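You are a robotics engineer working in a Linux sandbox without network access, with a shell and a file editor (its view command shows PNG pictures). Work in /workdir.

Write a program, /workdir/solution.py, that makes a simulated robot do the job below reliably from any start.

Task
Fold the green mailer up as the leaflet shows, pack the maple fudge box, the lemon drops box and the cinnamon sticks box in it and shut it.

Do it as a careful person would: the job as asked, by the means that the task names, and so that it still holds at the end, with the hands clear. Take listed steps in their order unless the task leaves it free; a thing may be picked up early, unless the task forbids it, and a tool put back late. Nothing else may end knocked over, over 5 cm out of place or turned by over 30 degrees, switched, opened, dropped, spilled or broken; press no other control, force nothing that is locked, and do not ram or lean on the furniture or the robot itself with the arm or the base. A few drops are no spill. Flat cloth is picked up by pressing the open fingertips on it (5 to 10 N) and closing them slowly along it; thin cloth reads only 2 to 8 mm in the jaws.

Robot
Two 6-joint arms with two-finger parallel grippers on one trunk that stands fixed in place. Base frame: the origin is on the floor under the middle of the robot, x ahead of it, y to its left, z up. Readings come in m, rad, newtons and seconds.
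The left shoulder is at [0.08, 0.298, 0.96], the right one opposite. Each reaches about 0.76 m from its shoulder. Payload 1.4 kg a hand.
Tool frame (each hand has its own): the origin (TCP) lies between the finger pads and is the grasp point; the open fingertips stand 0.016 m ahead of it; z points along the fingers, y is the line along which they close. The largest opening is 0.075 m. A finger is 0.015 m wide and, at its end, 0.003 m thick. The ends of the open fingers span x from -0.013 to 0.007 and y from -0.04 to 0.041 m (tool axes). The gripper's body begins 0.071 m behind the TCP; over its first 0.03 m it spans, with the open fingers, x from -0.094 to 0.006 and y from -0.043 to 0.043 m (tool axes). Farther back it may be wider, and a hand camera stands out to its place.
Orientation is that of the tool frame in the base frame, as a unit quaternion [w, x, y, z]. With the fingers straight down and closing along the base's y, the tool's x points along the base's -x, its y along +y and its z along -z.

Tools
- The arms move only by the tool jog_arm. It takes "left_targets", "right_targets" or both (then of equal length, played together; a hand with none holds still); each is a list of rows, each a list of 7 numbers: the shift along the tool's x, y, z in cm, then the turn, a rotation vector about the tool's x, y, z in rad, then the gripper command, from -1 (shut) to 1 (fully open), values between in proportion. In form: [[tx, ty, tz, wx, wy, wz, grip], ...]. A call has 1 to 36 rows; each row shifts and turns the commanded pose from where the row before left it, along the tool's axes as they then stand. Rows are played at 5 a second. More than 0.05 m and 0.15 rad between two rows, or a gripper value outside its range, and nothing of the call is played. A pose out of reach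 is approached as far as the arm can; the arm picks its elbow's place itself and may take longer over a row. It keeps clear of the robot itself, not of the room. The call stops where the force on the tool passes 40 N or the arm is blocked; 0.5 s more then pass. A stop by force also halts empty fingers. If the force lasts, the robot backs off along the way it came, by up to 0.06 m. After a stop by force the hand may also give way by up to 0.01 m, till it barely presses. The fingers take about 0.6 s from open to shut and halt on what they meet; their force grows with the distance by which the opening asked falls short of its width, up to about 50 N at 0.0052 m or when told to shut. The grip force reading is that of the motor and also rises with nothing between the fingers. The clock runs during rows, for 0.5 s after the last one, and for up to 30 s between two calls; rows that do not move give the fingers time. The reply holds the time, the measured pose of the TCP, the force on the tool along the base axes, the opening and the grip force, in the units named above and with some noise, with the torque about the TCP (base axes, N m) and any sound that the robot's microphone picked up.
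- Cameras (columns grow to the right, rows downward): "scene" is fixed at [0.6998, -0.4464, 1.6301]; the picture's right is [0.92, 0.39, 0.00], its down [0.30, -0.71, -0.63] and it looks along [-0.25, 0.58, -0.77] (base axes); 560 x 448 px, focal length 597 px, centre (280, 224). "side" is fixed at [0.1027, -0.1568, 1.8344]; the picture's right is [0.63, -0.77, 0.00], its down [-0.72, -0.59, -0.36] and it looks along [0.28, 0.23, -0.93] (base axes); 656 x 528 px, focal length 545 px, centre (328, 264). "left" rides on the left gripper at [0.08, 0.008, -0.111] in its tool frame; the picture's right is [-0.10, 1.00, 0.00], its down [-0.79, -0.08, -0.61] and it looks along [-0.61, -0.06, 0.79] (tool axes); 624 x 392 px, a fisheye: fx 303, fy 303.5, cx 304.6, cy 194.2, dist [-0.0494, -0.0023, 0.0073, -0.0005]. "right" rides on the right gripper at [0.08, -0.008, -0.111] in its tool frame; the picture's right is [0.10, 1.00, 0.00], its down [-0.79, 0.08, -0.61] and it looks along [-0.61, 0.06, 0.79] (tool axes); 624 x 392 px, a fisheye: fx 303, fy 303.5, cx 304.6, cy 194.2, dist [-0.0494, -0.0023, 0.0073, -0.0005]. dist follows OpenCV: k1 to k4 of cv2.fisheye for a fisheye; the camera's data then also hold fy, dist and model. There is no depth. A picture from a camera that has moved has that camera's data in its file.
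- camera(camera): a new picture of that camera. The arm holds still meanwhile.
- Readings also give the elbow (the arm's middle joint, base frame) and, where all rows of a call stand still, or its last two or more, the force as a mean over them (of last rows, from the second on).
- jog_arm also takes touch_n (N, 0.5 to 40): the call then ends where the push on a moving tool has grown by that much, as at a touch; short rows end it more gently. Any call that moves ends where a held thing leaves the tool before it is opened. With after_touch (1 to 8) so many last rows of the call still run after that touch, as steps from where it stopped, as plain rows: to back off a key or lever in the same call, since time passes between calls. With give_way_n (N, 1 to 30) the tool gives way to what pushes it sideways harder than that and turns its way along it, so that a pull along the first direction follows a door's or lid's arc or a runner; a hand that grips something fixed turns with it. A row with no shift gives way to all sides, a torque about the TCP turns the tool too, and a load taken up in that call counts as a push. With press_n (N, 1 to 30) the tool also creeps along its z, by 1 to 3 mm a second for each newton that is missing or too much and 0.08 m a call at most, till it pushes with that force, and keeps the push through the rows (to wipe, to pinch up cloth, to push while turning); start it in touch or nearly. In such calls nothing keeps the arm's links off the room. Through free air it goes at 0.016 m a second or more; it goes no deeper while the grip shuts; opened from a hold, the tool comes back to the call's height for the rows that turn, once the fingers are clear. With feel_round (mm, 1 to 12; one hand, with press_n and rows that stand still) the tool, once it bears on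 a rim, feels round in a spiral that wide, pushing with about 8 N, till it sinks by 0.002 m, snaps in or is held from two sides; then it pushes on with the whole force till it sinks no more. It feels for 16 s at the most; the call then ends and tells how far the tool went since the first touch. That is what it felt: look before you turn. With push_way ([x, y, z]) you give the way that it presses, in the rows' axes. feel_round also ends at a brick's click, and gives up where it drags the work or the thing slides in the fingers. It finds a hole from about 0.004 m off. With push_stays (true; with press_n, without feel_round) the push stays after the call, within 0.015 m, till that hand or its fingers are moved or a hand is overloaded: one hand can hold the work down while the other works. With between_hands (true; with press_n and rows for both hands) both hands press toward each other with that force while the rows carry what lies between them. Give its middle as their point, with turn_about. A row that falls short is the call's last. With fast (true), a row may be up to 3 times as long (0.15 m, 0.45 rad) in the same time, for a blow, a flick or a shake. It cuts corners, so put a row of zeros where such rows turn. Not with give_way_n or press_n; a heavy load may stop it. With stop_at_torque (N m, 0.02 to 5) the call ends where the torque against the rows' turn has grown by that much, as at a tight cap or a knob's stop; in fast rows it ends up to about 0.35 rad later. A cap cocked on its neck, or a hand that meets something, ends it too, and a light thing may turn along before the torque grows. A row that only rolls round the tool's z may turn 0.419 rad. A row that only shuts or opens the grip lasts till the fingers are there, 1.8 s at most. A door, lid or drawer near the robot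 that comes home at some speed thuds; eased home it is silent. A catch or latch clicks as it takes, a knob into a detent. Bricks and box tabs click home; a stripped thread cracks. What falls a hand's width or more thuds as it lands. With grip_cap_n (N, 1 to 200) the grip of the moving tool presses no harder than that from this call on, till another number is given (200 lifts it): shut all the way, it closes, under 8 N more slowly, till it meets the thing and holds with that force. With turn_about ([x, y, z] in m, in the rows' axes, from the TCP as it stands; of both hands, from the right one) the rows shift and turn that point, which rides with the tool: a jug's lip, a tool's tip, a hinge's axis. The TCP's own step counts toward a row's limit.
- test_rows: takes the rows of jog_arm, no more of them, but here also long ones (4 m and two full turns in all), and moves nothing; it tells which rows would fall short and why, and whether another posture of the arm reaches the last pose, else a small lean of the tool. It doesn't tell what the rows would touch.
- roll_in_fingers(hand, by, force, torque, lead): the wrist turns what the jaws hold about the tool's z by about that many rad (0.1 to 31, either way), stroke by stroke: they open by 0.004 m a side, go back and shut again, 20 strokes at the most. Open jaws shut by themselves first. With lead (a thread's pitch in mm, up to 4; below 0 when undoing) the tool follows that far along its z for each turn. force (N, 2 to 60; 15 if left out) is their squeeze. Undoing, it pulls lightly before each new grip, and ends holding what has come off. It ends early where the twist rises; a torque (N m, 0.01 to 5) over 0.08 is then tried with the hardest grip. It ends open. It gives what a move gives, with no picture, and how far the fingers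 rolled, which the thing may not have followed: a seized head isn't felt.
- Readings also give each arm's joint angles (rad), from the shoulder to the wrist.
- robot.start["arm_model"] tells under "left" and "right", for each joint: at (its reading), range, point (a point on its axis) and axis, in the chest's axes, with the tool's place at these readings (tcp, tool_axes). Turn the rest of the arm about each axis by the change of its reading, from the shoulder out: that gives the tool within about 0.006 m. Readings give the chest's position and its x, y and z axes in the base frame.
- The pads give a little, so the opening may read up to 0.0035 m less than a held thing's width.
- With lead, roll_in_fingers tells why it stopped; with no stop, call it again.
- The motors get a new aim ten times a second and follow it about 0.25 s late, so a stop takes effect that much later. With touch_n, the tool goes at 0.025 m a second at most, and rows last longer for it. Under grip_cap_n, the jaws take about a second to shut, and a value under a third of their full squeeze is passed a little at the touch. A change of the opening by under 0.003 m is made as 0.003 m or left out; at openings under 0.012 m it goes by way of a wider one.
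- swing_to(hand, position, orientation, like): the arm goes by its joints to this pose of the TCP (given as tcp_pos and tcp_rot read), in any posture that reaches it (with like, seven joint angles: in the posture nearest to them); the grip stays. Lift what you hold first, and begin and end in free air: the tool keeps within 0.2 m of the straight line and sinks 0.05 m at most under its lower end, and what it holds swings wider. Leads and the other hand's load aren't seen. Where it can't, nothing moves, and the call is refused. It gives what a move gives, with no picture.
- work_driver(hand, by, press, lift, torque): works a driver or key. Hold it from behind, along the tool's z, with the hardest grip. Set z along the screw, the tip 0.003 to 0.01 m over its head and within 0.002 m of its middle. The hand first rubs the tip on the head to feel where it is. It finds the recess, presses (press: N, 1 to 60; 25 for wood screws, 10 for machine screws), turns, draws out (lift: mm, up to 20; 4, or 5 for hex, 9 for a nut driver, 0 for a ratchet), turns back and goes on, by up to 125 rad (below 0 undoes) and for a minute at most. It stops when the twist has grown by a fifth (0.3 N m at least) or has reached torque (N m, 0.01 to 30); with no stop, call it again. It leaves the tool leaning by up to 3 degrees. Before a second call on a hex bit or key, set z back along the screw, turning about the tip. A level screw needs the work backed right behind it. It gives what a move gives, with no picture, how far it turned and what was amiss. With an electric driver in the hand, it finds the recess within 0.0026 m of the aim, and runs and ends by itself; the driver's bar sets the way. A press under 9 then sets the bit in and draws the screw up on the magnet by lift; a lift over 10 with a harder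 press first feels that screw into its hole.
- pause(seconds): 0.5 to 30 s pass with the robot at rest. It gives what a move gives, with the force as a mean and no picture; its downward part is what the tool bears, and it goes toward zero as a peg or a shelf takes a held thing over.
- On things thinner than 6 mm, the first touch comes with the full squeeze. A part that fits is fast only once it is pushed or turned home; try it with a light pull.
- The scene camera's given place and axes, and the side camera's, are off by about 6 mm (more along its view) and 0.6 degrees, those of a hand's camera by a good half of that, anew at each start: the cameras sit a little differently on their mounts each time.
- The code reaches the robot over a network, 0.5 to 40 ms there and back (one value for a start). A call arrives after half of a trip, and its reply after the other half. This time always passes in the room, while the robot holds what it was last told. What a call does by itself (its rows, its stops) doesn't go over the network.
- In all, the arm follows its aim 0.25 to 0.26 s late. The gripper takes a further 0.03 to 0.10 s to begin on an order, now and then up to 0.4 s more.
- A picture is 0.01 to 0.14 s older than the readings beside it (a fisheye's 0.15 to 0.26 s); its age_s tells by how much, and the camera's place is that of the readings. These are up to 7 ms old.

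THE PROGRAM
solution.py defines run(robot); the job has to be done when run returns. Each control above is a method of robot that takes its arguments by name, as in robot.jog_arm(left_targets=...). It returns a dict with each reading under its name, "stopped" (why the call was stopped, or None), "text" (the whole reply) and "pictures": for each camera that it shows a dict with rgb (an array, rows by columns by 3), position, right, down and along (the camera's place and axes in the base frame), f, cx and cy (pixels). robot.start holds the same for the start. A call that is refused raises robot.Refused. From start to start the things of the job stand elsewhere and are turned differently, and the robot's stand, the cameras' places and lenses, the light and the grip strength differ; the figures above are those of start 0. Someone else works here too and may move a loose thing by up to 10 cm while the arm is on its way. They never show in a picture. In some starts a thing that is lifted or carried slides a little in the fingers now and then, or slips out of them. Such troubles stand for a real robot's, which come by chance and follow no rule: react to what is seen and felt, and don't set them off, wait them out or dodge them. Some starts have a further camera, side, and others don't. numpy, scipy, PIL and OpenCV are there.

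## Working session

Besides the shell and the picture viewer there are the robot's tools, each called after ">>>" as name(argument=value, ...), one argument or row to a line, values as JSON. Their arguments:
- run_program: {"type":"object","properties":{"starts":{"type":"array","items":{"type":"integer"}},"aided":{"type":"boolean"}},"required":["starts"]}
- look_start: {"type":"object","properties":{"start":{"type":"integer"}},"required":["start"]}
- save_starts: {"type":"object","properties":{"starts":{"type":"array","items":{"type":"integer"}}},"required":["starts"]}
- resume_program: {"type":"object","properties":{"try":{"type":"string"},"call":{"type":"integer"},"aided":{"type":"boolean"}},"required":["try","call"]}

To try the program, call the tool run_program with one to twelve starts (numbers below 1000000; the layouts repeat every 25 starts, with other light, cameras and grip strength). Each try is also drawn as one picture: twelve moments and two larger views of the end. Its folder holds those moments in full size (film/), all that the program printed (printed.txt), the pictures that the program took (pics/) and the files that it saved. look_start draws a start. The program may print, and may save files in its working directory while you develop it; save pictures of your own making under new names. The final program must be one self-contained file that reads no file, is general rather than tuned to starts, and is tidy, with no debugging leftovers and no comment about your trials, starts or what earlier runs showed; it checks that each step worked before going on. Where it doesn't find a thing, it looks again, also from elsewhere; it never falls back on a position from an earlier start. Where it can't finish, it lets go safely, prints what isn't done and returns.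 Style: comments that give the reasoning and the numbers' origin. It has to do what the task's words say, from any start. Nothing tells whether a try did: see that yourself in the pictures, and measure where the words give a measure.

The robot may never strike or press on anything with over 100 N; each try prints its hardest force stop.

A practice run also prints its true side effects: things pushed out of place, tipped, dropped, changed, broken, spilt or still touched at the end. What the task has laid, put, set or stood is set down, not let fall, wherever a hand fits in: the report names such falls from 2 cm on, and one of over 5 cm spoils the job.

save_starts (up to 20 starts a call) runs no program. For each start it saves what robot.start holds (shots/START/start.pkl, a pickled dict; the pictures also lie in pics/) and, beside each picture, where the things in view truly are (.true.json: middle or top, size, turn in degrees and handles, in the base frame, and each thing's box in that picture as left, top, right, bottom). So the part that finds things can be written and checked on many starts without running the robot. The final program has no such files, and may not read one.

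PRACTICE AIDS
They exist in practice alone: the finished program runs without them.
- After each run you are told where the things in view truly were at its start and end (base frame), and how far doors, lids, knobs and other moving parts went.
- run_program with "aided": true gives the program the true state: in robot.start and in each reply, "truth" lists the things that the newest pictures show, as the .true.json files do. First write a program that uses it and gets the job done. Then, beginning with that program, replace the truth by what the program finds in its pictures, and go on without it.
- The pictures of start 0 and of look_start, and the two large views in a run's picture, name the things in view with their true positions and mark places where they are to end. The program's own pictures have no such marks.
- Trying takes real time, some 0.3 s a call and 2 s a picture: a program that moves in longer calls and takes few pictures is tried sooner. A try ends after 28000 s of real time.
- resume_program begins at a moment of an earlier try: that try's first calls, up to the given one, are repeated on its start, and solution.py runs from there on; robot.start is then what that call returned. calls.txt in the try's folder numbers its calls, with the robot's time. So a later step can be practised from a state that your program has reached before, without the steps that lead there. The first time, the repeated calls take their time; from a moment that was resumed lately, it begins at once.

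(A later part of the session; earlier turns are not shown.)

```bash
cd /workdir; ls; wc -l src/*.py; cat mk.sh; cat src/i_pack.py
```

```text
T.pkl
cam.py
ed.py
feas.py
lib.py
mk.sh
old
pics
runs
sheet.py
shots
slerp.py
solution.py
src
src_old1
start0
t1.py
tt.py
v
   108 src/a_arm.py
   166 src/b_move.py
    47 src/c_shape.py
   110 src/d_mailer.py
   130 src/dbg.py
    15 src/e12.py
    12 src/e13.py
    12 src/e14.py
    19 src/e15.py
    18 src/e16.py
    42 src/e17.py
    19 src/e18.py
    28 src/e19.py
    17 src/e20.py
     5 src/e21.py
    13 src/e22.py
    10 src/e23.py
    15 src/e24.py
    11 src/e25.py
     6 src/e26.py
     8 src/e27.py
     9 src/e28.py
   295 src/e_plan.py
   299 src/f_see.py
   334 src/g_act.py
   197 src/h_jobs.py
    71 src/i_pack.py
  2016 total
# usage: mk.sh exp.py [run ckptname]
cd /workdir; cat src/[a-w]_*.py src/dbg.py $1 > solution.py
if [ -n "$2" ]; then echo "CK='$(base64 -w0 runs/$(printf %03d $2)_*/ck_$3.pkl)'" >> solution.py; fi
python -c "import ast;ast.parse(open('solution.py').read())"


# ----------------------------------------------------------------- packing
# The three boxes, in the task's order (length, width, m). They only fit as a stack.
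BOXES = {'maple fudge': (0.115, 0.052), 'lemon drops': (0.100, 0.054), 'cinnamon sticks': (0.108, 0.045)}
BOX_HEIGHT = 0.016
STACK_AT = np.array([0, -0.002, 0])    # a little to the front, so that the hand clears the lid


def box_grips():
    """Grips across a box's width, as orientations, tool points (the middle of its underside) and costs."""
    options, along = family(Y, range(-60, 61, 5), [0]), np.array([0, -12, 12, -22, 22, -32, 32]) / 1000
    options, along = np.repeat(options, len(along), 0), np.tile(along, len(options))
    lowest = finger_points(0 * options[:, 0], options, 0)[..., 2].min(-1)
    tcp = along[:, None] * X + (0.0045 - lowest)[:, None] * Z
    return options, -np.einsum('nji,nj->ni', options, tcp), 0.1 * np.abs(along) + 0.00004 * from_upright(options)


GRIPS = box_grips()


class Box:
    def __init__(self, name):
        self.name, (self.length, self.width) = name, BOXES[name]
        self.place, self.bottom = None, None
        self.half = np.array([self.length, self.width, 0]) / 2
        self.points = np.array([self.half * [x, y, 0] + z * Z for x in (-1, -0.5, 0, 0.5, 1) for y in (-1, 1) for z in (0, BOX_HEIGHT)])

    def block(self):
        return np.r_[self.place[:2], self.bottom], axes_of(self.place), -self.half, self.half + BOX_HEIGHT * Z


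def set_job(bottom):
    """Taking a box from a level top, or putting it there."""
    low = Step(bottom * Z, FULL_OPEN, None, ('table',))
    return Job([low.but(point=low.point + 0.05 * Z), low], *GRIPS)


def stack_job(m, box, level):
    low = Step(STACK_AT + (TABLE + CARD + level * BOX_HEIGHT) * Z, box.width + 0.006, m, ('front', 'back', 'floor', 'table'))
    return Job([low.but(point=STACK_AT + (TABLE + 0.095) * Z), low.but(point=STACK_AT + (TABLE + 0.06) * Z), low], *GRIPS)


def grip_stroke(job, hand, grip, score, place):
    return Stroke(job, hand, np.flatnonzero(job.kept == grip)[0], score, place)


def plan_transfer(room, mailer, box, level):
    """Strokes that take a box and put it down: in the mailer if one grip suits both ends, else where such a grip can take it again."""
    fetch, stack, table = set_job(box.bottom), stack_job(mailer.placed(), box, level), set_job(TABLE)
    ends = np.array([box.place, box.place + np.pi * Z])
    fetching = {hand: offered_ranks(fetch, room, hand, ends) for hand in HANDS}
    stacking = {hand: offered_ranks(stack, room, hand, mailer.place) for hand in HANDS}
    score, hand, end, grip = max((both.max(), hand, *np.unravel_index(both.argmax(), both.shape))
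                                 for hand in HANDS for both in [np.minimum(fetching[hand], stacking[hand])])
    if score > -0.002:
        return grip_stroke(fetch, hand, grip, score, ends[end]), grip_stroke(stack, hand, grip, score, mailer.place), True
    spots = room.free_spots(mailer, box)
    best = (-1, None, None)
    for spot in spots:
        both = np.array([spot, spot + np.pi * Z])
        there = {hand: offered_ranks(table, room, hand, both) for hand in HANDS}
        again = max(np.minimum(there[hand], stacking[hand] + 0.005).max() for hand in HANDS)
        for hand in HANDS:
            scores = np.minimum(fetching[hand][:, None], np.minimum(there[hand], again))
            if scores.max() > best[0]:
                end, way, grip = np.unravel_index(scores.argmax(), scores.shape)
                best = (scores.max(), grip_stroke(fetch, hand, grip, scores.max(), ends[end]), grip_stroke(table, hand, grip, scores.max(), both[way]))
    if best[1] is None:
        raise Failed(f'the {box.name} box is out of reach')
    return best[1], best[2], False
```

```bash
cd /workdir; cat src/e_plan.py
```

```text
# ---------------------------------------------------------------- planning
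# The trunk's plate, the two arm mounts and the mast; test_rows refuses poses within
# about 0.02 m of them.
TRUNK = [((-0.1, -0.42, 0.81), (0.148, 0.42, 0.85)), ((0.01, 0.255, 0.85), (0.105, 0.345, 1.0)),
         ((0.01, -0.345, 0.85), (0.105, -0.255, 1.0)), ((-0.1, -0.05, 0.85), (0.04, 0.05, 1.8))]
ROOMY = 0.012    # more spare room than this is no better


def finger_gap(local, opening):
    """Distance from points in tool axes to the nearer finger, below zero inside it."""
    depth = TIP - local[..., 2]
    out = np.abs(local[..., 1]) - opening / 2
    thick, back = (np.interp(depth, FIN[:, 0] / 1000, FIN[:, k] / 1000) for k in (1, 2))
    return np.max([-depth, depth - 0.085, local[..., 0] - 0.006, 0.72 * (back - local[..., 0]), -out, 0.95 * (out - thick)], 0)


def hand_room(p, R, opening, mailer, touch=()):
    """Spare room (m) between tool poses and the mailer or the table; what is meant to be touched counts as roomy."""
    centres, tips = p[:, None] + HAND_BALLS[:, :3] @ np.swapaxes(R, -1, -2), finger_points(p, R, opening)
    spare = [(centres[..., 2] - HAND_BALLS[:, 3]).min(-1) - TABLE - 0.004,
             tips[..., 2].min(-1) - TABLE + 0.014 * ('table' in touch)]
    rail = p[:, None] + RAIL_POINTS @ np.swapaxes(R, -1, -2)
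    spare.append(rail[..., 2].min(-1) - TABLE - 0.002)
    if mailer is not None:
        spare += [(mailer.gap(centres, PANELS) - HAND_BALLS[:, 3]).min(-1) - 0.002, mailer.gap(rail, PANELS).min(-1)]
        rims = mailer.rims()
        rims = rims[np.all((rims > rail.min((0, 1)) - 0.02) & (rims < rail.max((0, 1)) + 0.02), 1)]
        spare.append(box_gap((rims - p[:, None]) @ R, *RAIL).min(-1, initial=1))
        for names, grace in (([n for n in PANELS if n not in touch], 0), ([n for n in PANELS if n in touch], 0.014)):
            if names:
                rims = mailer.rims(names)
                rims = rims[np.all((rims > tips.min((0, 1)) - 0.02) & (rims < tips.max((0, 1)) + 0.02), 1)]
                spare.append(mailer.gap(tips, names).min(-1) + grace)
                spare.append(finger_gap((rims - p[:, None]) @ R, opening).min(-1, initial=1) + grace)
    return np.min(spare, 0)


class Room:
    """Everything but the mailer that an arm has to keep clear of."""

    def __init__(self):
        self.blocks = {}    # things on the table: origin, axes, low corner, high corner
        self.edge = None    # a point on the table's front edge, and the way onto the table

    def gap(self, points, guard=0.0):
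        gaps = [box_gap(points, np.array(low), np.array(high)) - guard for low, high in TRUNK]
        gaps += [box_gap((points - origin) @ axes, low, high) for origin, axes, low, high in self.blocks.values()]
        return np.min(gaps, 0)

    def inland(self, points):
        """How far points lie from the table's front edge."""
        return (points - self.edge[0]) @ self.edge[1]

    def fits(self, mailer, places):
        """Spare room (m) of the mailer at each place: off everything else, its floor on the table."""
        own = mailer.placed()
        rims, floor = (to_room(places[:, None], own.rims(names)[::3]) for names in (PANELS, ['floor']))
        return np.minimum(self.gap(rims).min(-1) - 0.008, self.inland(floor).min(-1))

    def clearance(self, hand, q, opening, rest=None, mailer=None, place=np.zeros(3), guard=0.018):
        """Spare room (m) of each joint vector. The mailer counts for the links only: hand_room has the hand."""
        p, R, _, _ = forward(hand, q)
        centres, radii = arm_balls(hand, q)
        tips = hand_points(p, R, opening)
        points, size = np.concatenate([centres, tips], -2), np.r_[radii + 0.004, np.zeros(tips.shape[-2])]
        gap = self.gap(points, guard) - size
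        gap[..., len(radii) - 2:len(radii)] = 1    # the upper arm stands on its mount
        spare = [0.12 * (joint_room(q) - 0.03), (centres[..., 2] - radii).min(-1) - TABLE - 0.004, gap.min(-1)]
        if rest is not None:
            apart = cdist(points.reshape(-1, 3), rest[0]) - rest[1]
            spare.append((apart.min(-1).reshape(gap.shape) - size).min(-1) - 0.018)
        if mailer is not None:
            links = slice(len(HAND_BALLS), None)
            local = (centres[:, links] - (place * [1, 1, 0])[..., None, :]) @ axes_of(place)
            spare.append((mailer.gap(local, PANELS) - radii[links]).min(-1) - 0.006)
        return np.min(spare, 0)


def arm_bulk(hand, q, opening):
    """An arm as an obstacle for the other one."""
    centres, radii = arm_balls(hand, q)
    p, R, _, _ = forward(hand, q)
    fins = np.array([[x, s * (opening * 500 + y), z] for s in (1, -1)
                     for x, y, z in ((-2, 2, 8), (-6, 4, -10), (-8, 6, -30), (-30, 6, -30), (-8, 10, -55), (-45, 10, -55), (-80, 10, -60))])
    return np.vstack([centres, p + fins @ R.T / 1000]), np.r_[radii, [0.008, 0.012, 0.015, 0.015, 0.018, 0.018, 0.018] * 2]


def spread(along, most, rolls=24, step=10):
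    """Tool orientations whose fingers point within so many degrees of a direction."""
    first = tool_axes(along, np.cross(along, [0.6, 0.48, 0.64]))
    out = []
    for lean in np.arange(0, most + 1, step) * DEG:
        for way in np.linspace(0, 2 * np.pi, max(1, round(2 * np.pi * np.sin(lean) / (step * DEG))), endpoint=False):
            out.append(first @ turn(lean * np.array([np.cos(way), np.sin(way), 0])))
    spins = np.array([turn(2 * np.pi * k / rolls * Z) for k in range(rolls)])
    return (np.array(out)[:, None] @ spins).reshape(-1, 3, 3)


def family(close, leans, tilts, along=-Z):
    """Orientations that close along a direction, either way round: leant about it, then tilted toward it."""
    side = unit(np.cross(close, along))
    return np.array([turn(side * tilt * DEG) @ turn(close * lean * DEG) @ tool_axes(along, way * close)
                     for way in (1, -1) for lean in leans for tilt in tilts])


def axes_of(place):
    c, s = np.cos(place[..., 2, None]), np.sin(place[..., 2, None])
    return np.stack([c * X + s * Y, c * Y - s * X, Z + 0 * c], -1)


def to_room(place, p, R=None):
    """From the frame of something that stands at x, y and yaw to the base frame."""
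    place = np.asarray(place, float)
    axes = axes_of(place)
    p = (axes @ p[..., None])[..., 0] + place * [1, 1, 0]
    return p if R is None else (p, axes @ R)


class Step:
    """One waypoint of a stroke: where a point of the tool is to be, for an orientation yet to be chosen.

    A tool point's y counts in half openings, so that it rides on a finger. With against, the
    fingers stand back from the point as far as their shape needs to just touch that panel.
    """

    def __init__(self, point, opening, mailer, touch=(), against=None, swing=np.eye(3),
                 force=0 * Z, torque=0 * Z, shut=False, back=0.0):
        self.point, self.opening, self.mailer, self.touch, self.against = point, opening, mailer, touch, against
        self.swing, self.force, self.torque, self.shut, self.back = swing, force, torque, shut, back

    def but(self, **changes):
        return Step(**{**vars(self), **changes})

    def pose(self, R, tip):
        R = self.swing @ R
        p = self.point - (R @ (tip * [1, self.opening / 2, 1])[..., None])[..., 0]
        if self.against is None:
            return p - self.back * R[..., 2], R
        panel, axes, origin = self.against
        away = unit(np.maximum(-axes[:, 2], [-1, -1, 0]) + 1e-6 * axes @ panel.way)
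        walls, limits = np.vstack([panel.normals, -Z]), np.r_[panel.limits, CARD / 2]
        rate, shift = walls @ (away @ axes) + 1e-9, 0
        for side in (1, -1) if self.opening < 0.005 else (tip[..., 1, None, None],):
            points = p[..., None, :] + (FINGER_EDGES + self.opening / 2 * Y) * (X + side * Y + Z) @ np.swapaxes(R, -1, -2)
            ends = (limits - (points - origin) @ axes @ walls.T) / rate
            leave, enter = ends[..., rate > 0].min(-1), ends[..., rate < 0].max(-1, initial=-1)
            shift = np.maximum(shift, np.where(enter < leave, leave, 0).max(-1))
        return p + shift[..., None] * away - self.back * R[..., 2], R


class Job:
    """A stroke in the mailer's own frame, with those hand orientations that fit the mailer's shape."""

    def __init__(self, steps, options, tips, cost=0, tip_first=()):
        tips, cost = np.broadcast_to(tips, (len(options), 3)), cost + np.zeros(len(options))
        for step in tip_first:    # here the fingertip itself should push, not the finger's side
            p, R = step.pose(options, tips)
            cost = cost + 0.5 * np.linalg.norm(p + (R @ (tips * [1, step.opening / 2, 1])[..., None])[..., 0] - step.point, axis=1)
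        alive, spare = np.flatnonzero(cost < 0.012), np.full(len(options), ROOMY)
        for step in steps[::-1]:
            if len(alive):
                spare[alive] = np.minimum(spare[alive], hand_room(*step.pose(options[alive], tips[alive]), step.opening, step.mailer, step.touch))
                alive = alive[spare[alive] > 0]
        self.kept, self.offered = alive, len(options)
        self.steps, self.options, self.tips, self.cost, self.spare = steps, options[alive], tips[alive], cost[alive], spare[alive]
        self.poses = [step.pose(self.options, self.tips) for step in steps]

    def swept(self):
        """Points 0.02 m apart on the way of the card's moving edges."""
        rims = np.array([step.mailer.rims() for step in self.steps])
        rims = rims[:, np.linalg.norm(rims - rims[0], axis=2).max(0) > 0.01]
        points = np.linspace(rims[:-1], rims[1:], 4).reshape(-1, 3)
        return points[np.unique(np.round(points / 0.02), axis=0, return_index=True)[1]]

    def rank(self, room, hand, places, rest=None):
        """For each place of the mailer and each orientation: the spare room less the cost, or -1 where it does not fit."""
        shape = places.shape[:-1] + self.spare.shape
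        at, k = (index.ravel() for index in np.indices((places.size // 3, len(self.spare))))
        places, spare, score = places.reshape(-1, 3)[at], self.spare[k], np.full(len(k), -1.0)
        alive = np.arange(len(k))
        for thorough, (step, (p, R)) in itertools.product((False, True), list(zip(self.steps, self.poses))):
            if len(alive):
                q = inverse(hand, *to_room(places[alive], p[k[alive]], R[k[alive]]))
                left = 0.12 * (joint_room(q) - 0.03)
                if thorough:    # a push is asked for as a pose beyond the true one, and the trunk's guard goes by that
                    left = room.clearance(hand, q, step.opening, rest, step.mailer, places[alive], 0.033 if step.force.any() else 0.02)
                if step.force.any():    # fingers press only where the table is
                    for side in (-0.5, 0.5):
                        tip = step.point + side * step.opening * R[k[alive], :, 1] * (self.tips[k[alive], 1:2] == 0)
                        left = np.minimum(left, room.inland(to_room(places[alive], tip)) - 0.008)
                spare[alive] = np.minimum(spare[alive], left)
                alive = alive[spare[alive] > 0]
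        score[alive] = spare[alive] - self.cost[k[alive]]
        return score.reshape(shape)


def offered_ranks(job, room, hand, places):
    """A job's ranks in the order of the orientations that it was offered."""
    score = np.full(places.shape[:-1] + (job.offered,), -1.0)
    score[..., job.kept] = job.rank(room, hand, places)
    return score


class Stroke:
    """A job, with the hand and the orientation chosen for it."""

    def __init__(self, job, hand, k, score, place):
        self.job, self.hand, self.score, self.place = job, hand, score, place
        self.steps, self.R, self.tip = job.steps, job.options[k], job.tips[k]
        self.shift = np.zeros(3)    # corrects for where the arm was found to be

    def pose(self, step):
        return to_room(self.place, *step.pose(self.R, self.tip))

    def joints(self, step):
        return inverse(self.hand, *self.pose(step))

    def bulk(self):
        """What the other arm has to keep clear of meanwhile."""
        card = to_room(self.place, self.job.swept())
        parts = [arm_bulk(self.hand, self.joints(step), step.opening) for step in self.steps] + [(card, np.full(len(card), -0.012))]
        return np.vstack([centres for centres, _ in parts]), np.concatenate([radii for _, radii in parts])


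def best_strokes(room, jobs, hand, place, rest=None, count=1):
    found = []
    for job in jobs:
        score = job.rank(room, hand, place, rest)
        found += [Stroke(job, hand, k, score[k], place) for k in np.argsort(-score)[:count] if score[k] > -1]
    return sorted(found, key=lambda stroke: -stroke.score)[:count]


def best_pair(room, jobs, holds, place, hands=HANDS, tries=4):
    """The best stroke for a working hand and, if holds are given, for the hand that holds the mailer meanwhile."""
    best = (-1, None, None)
    for hand in hands:
        for work in best_strokes(room, jobs, hand, place, None, tries if holds else 1):
            if work.score <= best[0]:
                break
            for hold in best_strokes(room, holds, other(hand), place, work.bulk()) if holds else [None]:
                score = min(work.score, hold.score if hold else 1)
                if score > best[0]:
                    best = score, work, hold
    return best


PARK = {'left': np.array([0.9, -0.25, 1.65, 1.3, 0, 0]), 'right': np.array([-0.9, -0.25, 1.65, 1.3, 0, 0])}


def route(room, hand, start, goal, opening, mailer, rest, load=None):
    """A way between two postures through free air, as joint vectors; by other postures where the straight one is blocked."""
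    def leg(a, b, step=0.05):
        n = max(1, int(np.ceil(np.abs((b - a) * [1.2, 1.2, 1, 0.8, 0.8, 0.6]).max() / step)))
        return a + (b - a) * np.arange(1, n + 1)[:, None] / n

    def spare(q):
        p, R, _, _ = forward(hand, q)
        gaps = [room.clearance(hand, q, opening, rest, mailer), hand_room(p, R, opening, mailer)]
        if load is not None:
            points = p[:, None] + load @ np.swapaxes(R, -1, -2)
            gaps += [gap.min(-1) - 0.005 for gap in (room.gap(points), mailer.gap(points, PANELS), points[..., 2] - TABLE)]
        return np.min(gaps, 0)
    ends = spare(np.array([start, goal]))

    def clear(a, b):
        q = leg(a, b, 0.03)
        # near its two ends a way may be as tight as they are
        need = np.minimum(0.018, np.min([e - 0.003 + 0.04 * np.abs(q - x).max(1) for e, x in zip(ends, (start, goal))], 0))
        return np.all(spare(q[::5]) > need[::5]) and np.all(spare(q) > need)
    if clear(start, goal):
        return leg(start, goal, 0.075)
    rng = np.random.default_rng(0)
    trees = [{(): start}, {(): goal}]
    for k in range(1500):
        grow, meet = trees[k % 2], trees[1 - k % 2]
        base = start + (goal - start) * rng.uniform(-0.1, 1.1)
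        lift = np.array([0, -1, -0.1, 0.5, 0, 0]) * rng.uniform(0, 0.9)
        q = np.clip(base + lift + rng.normal(0, min(0.5, 0.12 + k / 500), 6), Q_LOW + 0.2, Q_HIGH - 0.2)
        key = min(grow, key=lambda n: np.abs(grow[n] - q).sum())
        q = grow[key] + (q - grow[key]) * min(1, rng.uniform(0.3, 1.5) / np.abs(q - grow[key]).max())
        if not clear(grow[key], q):
            continue
        key += (k,)
        grow[key] = q
        near = min(meet, key=lambda n: np.abs(meet[n] - q).sum())
        if clear(q, meet[near]):
            way = [grow[key[:i]] for i in range(len(key) + 1)] + [meet[near[:i]] for i in range(len(near), -1, -1)]
            way, short = way[::-1] if k % 2 else way, [start]
            while len(way) > 1:
                way = way[next(i for i in range(len(way) - 1, 0, -1) if i == 1 or clear(way[0], way[i])):]
                short.append(way[0])
            return np.vstack([leg(a, b, 0.075) for a, b in zip(short, short[1:])])
    raise Failed(f'no free way for the {hand} arm')
```

```bash
cd /workdir; cat src/g_act.py
```

```text
# ------------------------------------------------------------------ acting
WALL_PRESS = 15


class Worker(Body):
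    def __init__(self, robot):
        super().__init__(robot)
        self.room, self.eyes = Room(), Tracker(self.arms)
        self.cameras = list(robot.start['pictures'])

    @property
    def mailer(self):
        return self.eyes.mailer

    def bulk(self, hand):
        return arm_bulk(hand, self.arms[hand].joints(), self.arms[hand].width)

    def travel(self, hand, q, opening=None):
        arm = self.arms[hand]
        opening = arm.opening if opening is None else opening
        if arm.lost:
            self.recover(hand)
        way = route(self.room, hand, inverse(hand, *arm.wanted), q, max(opening, arm.opening), self.mailer, self.bulk(other(hand)), arm.carried)
        arm.trim = np.zeros(6)
        if not self.play({hand: [(*forward(hand, x)[:2], opening, NO_FORCE) for x in way]}):
            raise Failed(f'the {hand} arm was stopped on its way')

    def park(self, hand):
        if np.abs(self.arms[hand].q_read - PARK[hand]).max() > 0.2:
            self.travel(hand, PARK[hand])

    def begin(self, stroke):
        """Brings the hand to the first step of a stroke; the other arm makes way if it has to."""
        hand, first = stroke.hand, stroke.steps[0]
        rest = self.bulk(other(hand))
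        if not self.arms[other(hand)].force.any() and min(
                self.room.clearance(hand, stroke.joints(step), step.opening, rest) for step in stroke.steps) < min(stroke.score, 0.01):
            self.park(other(hand))
        self.travel(hand, stroke.joints(first), first.opening)

    def path(self, stroke, steps, pace, least=1, evenly=False):
        arm, path, axes = self.arms[stroke.hand], [], turn(stroke.place[2] * Z)
        for step in steps:
            p, R = stroke.pose(step)
            force = axes @ step.force
            wrench = np.r_[force, np.cross(to_room(stroke.place, step.point) - p, force) + axes @ step.torque]
            path += arm.line(p + stroke.shift, R, 0.0 if step.shut else step.opening, wrench, pace, least, path[-1] if path else None, evenly)
        return path

    def follow(self, stroke, steps, pace=0.008, least=1, **options):
        return self.play({stroke.hand: self.path(stroke, steps, pace, least)}, **options)

    def miss(self, stroke, step):
        """How far the stroke's tool point is from where a step has it, in the base frame."""
        tip = stroke.tip * [1, step.opening / 2, 1]
        (p0, R0), (p1, R1) = self.arms[stroke.hand].pose(), stroke.pose(step)
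        return p1 + R1 @ tip - p0 - R0 @ tip

    def settle(self, stroke, step, within=0.002, **options):
        """Brings the tool point home in free air, against the joints' friction."""
        for k in range(5):
            self.follow(stroke, [step, step], **options)    # the wrist takes a moment longer to come to rest
            if np.linalg.norm(self.miss(stroke, step) + stroke.shift) < within:
                break
            self.arms[stroke.hand].correct(0.6)

    def track(self, stroke, steps, pace=0.006, rows=2, most=1.0, **options):
        """Follows steps in short calls, making up after each for what the load held the arm back."""
        path = self.path(stroke, steps, pace, 1, True)
        for k in range(0, len(path), rows):
            # card that gives way between the jaws counts as a lost load, which is no reason to give up
            if not self.play({stroke.hand: path[k:k + rows]}, **options) and 'held thing' not in str(self.reply['stopped']):
                return False
            self.arms[stroke.hand].correct(0.6, most)
        return True

    def views(self, cameras):
        if set(cameras) & set(HANDS):
            self.wait(0.5)    # a hand camera's picture is up to 0.26 s old
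        self.eyes.follow_arms()
        return [View(name, self.picture(name), self.arms) for name in cameras if name in self.cameras]

    def look(self, *cameras):
        self.seen = self.views(cameras)
        state, spread, expected, found = self.eyes.fit(self.seen)
        self.eyes.accept(state, spread)
        return expected, found

    def view_from(self, hand, target, distances, cost=None, opening=FULL_OPEN, aim=0.3):
        """Brings a hand's camera to look at a point, so many rad beyond its own fingertips."""
        options = spread(-Z, 50, 12, 12)
        options = np.tile(options, (len(distances), 1, 1))
        sight = turn([0, aim, 0]) @ unit(-LENS * [1, 0, 1])
        tips = LENS * [1, 0, 1] + np.repeat(distances, len(options) // len(distances))[:, None] * sight
        step = Step(target, opening, self.mailer)
        effort = 0.001 * np.abs(inverse(hand, *step.pose(options, tips)) - self.arms[hand].q_read).sum(1)
        job = Job([step], options, tips, effort + (cost(options @ sight) if cost else 0))
        strokes = best_strokes(self.room, [job], hand, np.zeros(3), self.bulk(other(hand)))
        if not strokes:
            raise Failed(f'the {hand} hand has no room to look')
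        self.begin(strokes[0])

    def hold(self, stroke):
        """Presses the blank on the table, as hard as the wrist may without counting as blocked."""
        above, down = stroke.steps
        self.begin(stroke)
        force = min(24, 2.6 / wrist_lever(stroke.hand, stroke.joints(down)))
        print('hold force', force)
        self.settle(stroke, down.but(force=0 * Z, point=down.point + 0.012 * Z), 0.003)
        for share in (1, 0.7):
            self.follow(stroke, [down.but(force=0 * Z, point=down.point - 0.002 * Z)])
            stroke.shift = -self.miss(stroke, down)
            if self.follow(stroke, [down.but(force=-share * force * Z)], least=4):
                return
        raise Failed('the mailer cannot be held down')

    def let_go(self, stroke):
        above, down = stroke.steps
        self.follow(stroke, [down.but(force=0 * Z), above], least=2)

    def pinch_edge(self, stroke, press=18):
        """Sets one fingertip on the crease and shuts the other on the panel's edge."""
        flat = stroke.steps[1]
        wide, hinge = flat.but(opening=FULL_OPEN, force=0 * Z), unit(turn_of(stroke.steps[2].swing))
        hover = wide.but(point=flat.point + 0.008 * Z)
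        self.take(stroke)
        self.settle(stroke, hover)
        self.look(stroke.hand)
        stroke.place = self.mailer.place
        self.settle(stroke, hover)
        self.follow(stroke, [wide.but(point=flat.point - 0.003 * Z)], 0.003)
        self.note('touch', stroke, wide)
        stroke.shift = -self.miss(stroke, wide)
        # the outer tip has to stay on the table while the jaws shut, hence the torque
        pressed = wide.but(force=-press * Z, torque=-0.35 * hinge)
        self.follow(stroke, [pressed], least=4)
        self.follow(stroke, [pressed.but(shut=True)], least=7, grip_cap_n=9)

    def rolled(self, stroke, angle, opening, force, torque=0.0, shut=False):
        """The pinch step with the hand rolled about the crease."""
        hinge = unit(turn_of(stroke.steps[2].swing))
        return stroke.steps[1].but(opening=opening, swing=turn(angle * DEG * hinge), force=-force * Z, torque=torque * hinge, shut=shut)

    def roll(self, stroke, press=18):
        """Rolls the pinched panel up, slowly at first, and holds it there while its crease sets."""
        width = self.arms[stroke.hand].width
        self.note('shut', stroke, self.rolled(stroke, 0, width, 0))
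        stroke.shift = -self.miss(stroke, self.rolled(stroke, 0, width, 0))
        arc = [self.rolled(stroke, a, width, np.interp(a, [8, 28], [press, 10]), 0.1, True)
               for a in np.r_[np.arange(2, 16, 2), np.linspace(16, PINCH_ROLL, 10)]]
        self.follow(stroke, arc)
        self.wait(4)
        self.note('rolled', stroke, arc[-1])

    def pinch(self, stroke):
        self.pinch_edge(stroke)
        self.roll(stroke)
        self.follow(stroke, [self.rolled(stroke, PINCH_ROLL, FULL_OPEN, 0)], least=3, grip_cap_n=200)
        self.follow(stroke, stroke.steps[-1:])
        self.note('away', stroke, stroke.steps[-1])

    def ratchet(self, stroke):
        """Pinches and rolls until the panel stands so steep that the shutting jaws slide it up and take it by its faces."""
        arm = self.arms[stroke.hand]
        self.pinch_edge(stroke)
        for k in range(5):
            self.roll(stroke, 12 if k else 18)
            width = arm.width
            slope = np.arccos(min(1, width / 0.069)) / DEG    # of the panel in the jaws
            back, wide = kept(slope + PINCH_ROLL) - slope, min(FULL_OPEN, width + 0.008)
            self.follow(stroke, [self.rolled(stroke, a, width, 10, shut=True) for a in np.linspace(PINCH_ROLL, back, 6)])
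            self.follow(stroke, [self.rolled(stroke, back, wide, 10), self.rolled(stroke, 0, wide, 10, 0.1)], least=3)
            goal = arm.width
            while 0 < goal and arm.width < goal + 0.004:
                goal = max(0.0, arm.width - 0.012)
                self.follow(stroke, [self.rolled(stroke, 0, o, 12, 0.1) for o in (arm.width / 2 + goal / 2, goal, goal)])
            if arm.width < 0.008:
                return
        raise Failed('the front wall does not come up')

    def carry(self, stroke, places):
        """With the front wall in the jaws: folds it over as far as the hand can, then slides the blank by it."""
        def at(angle, force=8):
            step = self.rolled(stroke, angle, CARD, force, shut=True)
            return step.but(point=step.point + 0.002 * Y)
        stroke.shift = -self.miss(stroke, at(0))
        self.follow(stroke, [at(a) for a in (15, 30, 42, 52)], least=2)
        self.wait(4)
        self.note('over', stroke, at(52))
        self.follow(stroke, [at(a) for a in (40, 25, 12, 2)])
        self.follow(stroke, [at(2, 0)], least=5, grip_cap_n=30)
        stroke.shift, path = 0.002 * Z - self.miss(stroke, at(2)), []
        for stroke.place in places:
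            path += self.path(stroke, [at(2, 0)], 1)[-1:]
        self.play({stroke.hand: path + path[-1:]})
        self.note('carried', stroke, at(2))
        free = at(2, 0).but(opening=0.03, shut=False, point=at(2).point + 0.004 * Y)
        stroke.shift = -self.miss(stroke, at(2))
        self.follow(stroke, [free], least=3, grip_cap_n=200)
        self.follow(stroke, [free.but(back=0.085)], 0.02)

    def take(self, stroke):
        """Goes to a stroke's start, has a last look from there and aims anew."""
        self.begin(stroke)
        before = self.arms[stroke.hand].pose()[0]
        self.look(stroke.hand)
        print('look moved hand by', ((self.arms[stroke.hand].pose()[0] - before) * 1000).round(1))
        stroke.place = self.mailer.place

    def bear(self, stroke, arc, most):
        """Follows an arc under load and holds its end for as long as a crease takes to set."""
        for i, step in enumerate(arc):
            if not self.track(stroke, [step], 0.008, most=most):
                raise Failed('the hand was stopped')
            if VERBOSE: self.note(f'arc{i}', stroke, step)
        for k in range(8):
            self.track(stroke, [step], most=most)
            self.wait(0.5)
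            if k >= 3 and np.linalg.norm(self.miss(stroke, step)) < 0.004:
                break
        self.note(f'peak{k}', stroke, step)
        self.wait(2)

    def push(self, stroke, most=1.5):
        _, start, *arc, ease, rest, end, away = stroke.steps
        arm = self.arms[stroke.hand]
        self.take(stroke)
        self.settle(stroke, start, 0.003)
        free = arm.trim
        self.bear(stroke, arc, most)
        arm.trim = free
        self.follow(stroke, [ease, rest, end])
        self.follow(stroke, [away], 0.02)
        self.note('away', stroke, away)

    def nudge(self, stroke):
        _, start, *arc, end, away = stroke.steps
        self.begin(stroke)
        self.settle(stroke, start, 0.003)
        self.track(stroke, arc, 0.008, 3)
        self.note('nudged', stroke, arc[-1])
        self.follow(stroke, [end, away], 0.012)
        self.note('away', stroke, away)

    def feel_table(self, stroke, step):
        """Touches the table under a step, and corrects the stroke's height by what was felt."""
        arm = self.arms[stroke.hand]
        low = step.but(point=step.point + (TABLE - 0.002 - step.point[2]) * Z, force=-3 * Z)
        self.follow(stroke, [low], least=4)
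        stroke.shift = (finger_points(*arm.pose(), arm.width)[:, 2].min() - TABLE) * Z
        print('table', stroke.shift[2].round(4))

    def roll_strip(self, stroke):
        """Gives whether the tabs have clicked."""
        _, start, *arc, away = stroke.steps
        self.take(stroke)
        self.follow(stroke, [start])
        if self.room.inland(to_room(stroke.place, start.point)) > 0.02:
            self.feel_table(stroke, start)
        self.settle(stroke, start)
        self.note('start', stroke, start)
        for i, step in enumerate(arc):
            self.track(stroke, [step], 0.008, grip_cap_n=40)
            if i in (0, 1, 4, 10, 13): self.note(f's{i}', stroke, step)
        shut, clicks, arm = arc[-1].but(shut=True), self.clicks, self.arms[stroke.hand]
        for attempt in range(3):
            self.follow(stroke, [shut], least=6, grip_cap_n=40)
            self.note('shut', stroke, shut)
            if arm.width < WALL - 0.004:
                raise Failed('the side wall is not in the jaws')
            if arm.width < WALL + 0.002:
                self.follow(stroke, [shut], least=2, grip_cap_n=14)
                # sliding down in a light grip, the inner finger drags the tabs into their slots
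                for depth in np.arange(0.006, 0.03, 0.003):
                    if not self.track(stroke, [shut.but(point=shut.point - depth * Z)], most=2) or self.clicks >= clicks + 2:
                        break
                self.note(f'down{depth*1000:.0f}', stroke, shut)
                if self.clicks >= clicks + 2:
                    break
            arm.trim = np.zeros(6)
            self.follow(stroke, [arc[-3].but(point=arc[-3].point - 0.008 * Z)], least=5)
            self.track(stroke, arc[-2:], 0.008, grip_cap_n=40)
        self.leave_wall(stroke, shut)
        return self.clicks >= clicks + 2

    def leave_wall(self, stroke, at):
        self.arms[stroke.hand].trim = np.zeros(6)
        stroke.shift = -self.miss(stroke, at)
        free = at.but(opening=at.opening, shut=False, force=0 * Z, against=None)
        self.follow(stroke, [free.but(shut=True)], least=2)
        p, R = self.arms[stroke.hand].wanted
        self.move(stroke.hand, p, R, 0.032, least=4)
        self.move(stroke.hand, p + (TABLE + 0.125 - p[2]) * Z, step=0.02)

    def take_wall(self, stroke):
        _, around, down = stroke.steps
        self.take(stroke)
        self.settle(stroke, stroke.steps[0].but(point=down.point + 0.045 * Z), 0.003)
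        self.follow(stroke, [around], 0.015)
        self.settle(stroke, around)
        self.follow(stroke, [down.but(force=0 * Z)], least=6, grip_cap_n=30)
        stroke.shift = -self.miss(stroke, down)
        self.note('wall', stroke, down)

    def bear_down(self, stroke, force, height=0.0):
        down = stroke.steps[-1]
        self.follow(stroke, [down.but(force=-force * Z, point=down.point + height * Z)], least=3)

    def slide(self, stroke, places):
        """Moves the mailer by its wall."""
        down, path = stroke.steps[-1], []
        for stroke.place in places:
            path += self.path(stroke, [down.but(force=0 * Z, point=down.point + 0.002 * Z)], 1)[-1:]
        self.play({stroke.hand: path + path[-1:]})
        self.bear_down(stroke, WALL_PRESS)

    def swing(self, stroke, most=1.0):
        _, start, grip, *arc, ease, rest, opened, away = stroke.steps
        arm = self.arms[stroke.hand]
        self.take(stroke)
        self.settle(stroke, start, 0.003)
        free = arm.trim
        self.follow(stroke, [grip], least=5)
        self.note('grip', stroke, grip)
        self.bear(stroke, arc, most)
        arm.trim = free
        self.follow(stroke, [ease, rest])
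        self.follow(stroke, [opened, away], least=4)
        self.note('away', stroke, away)

    def note(self, *a):
        pass
```

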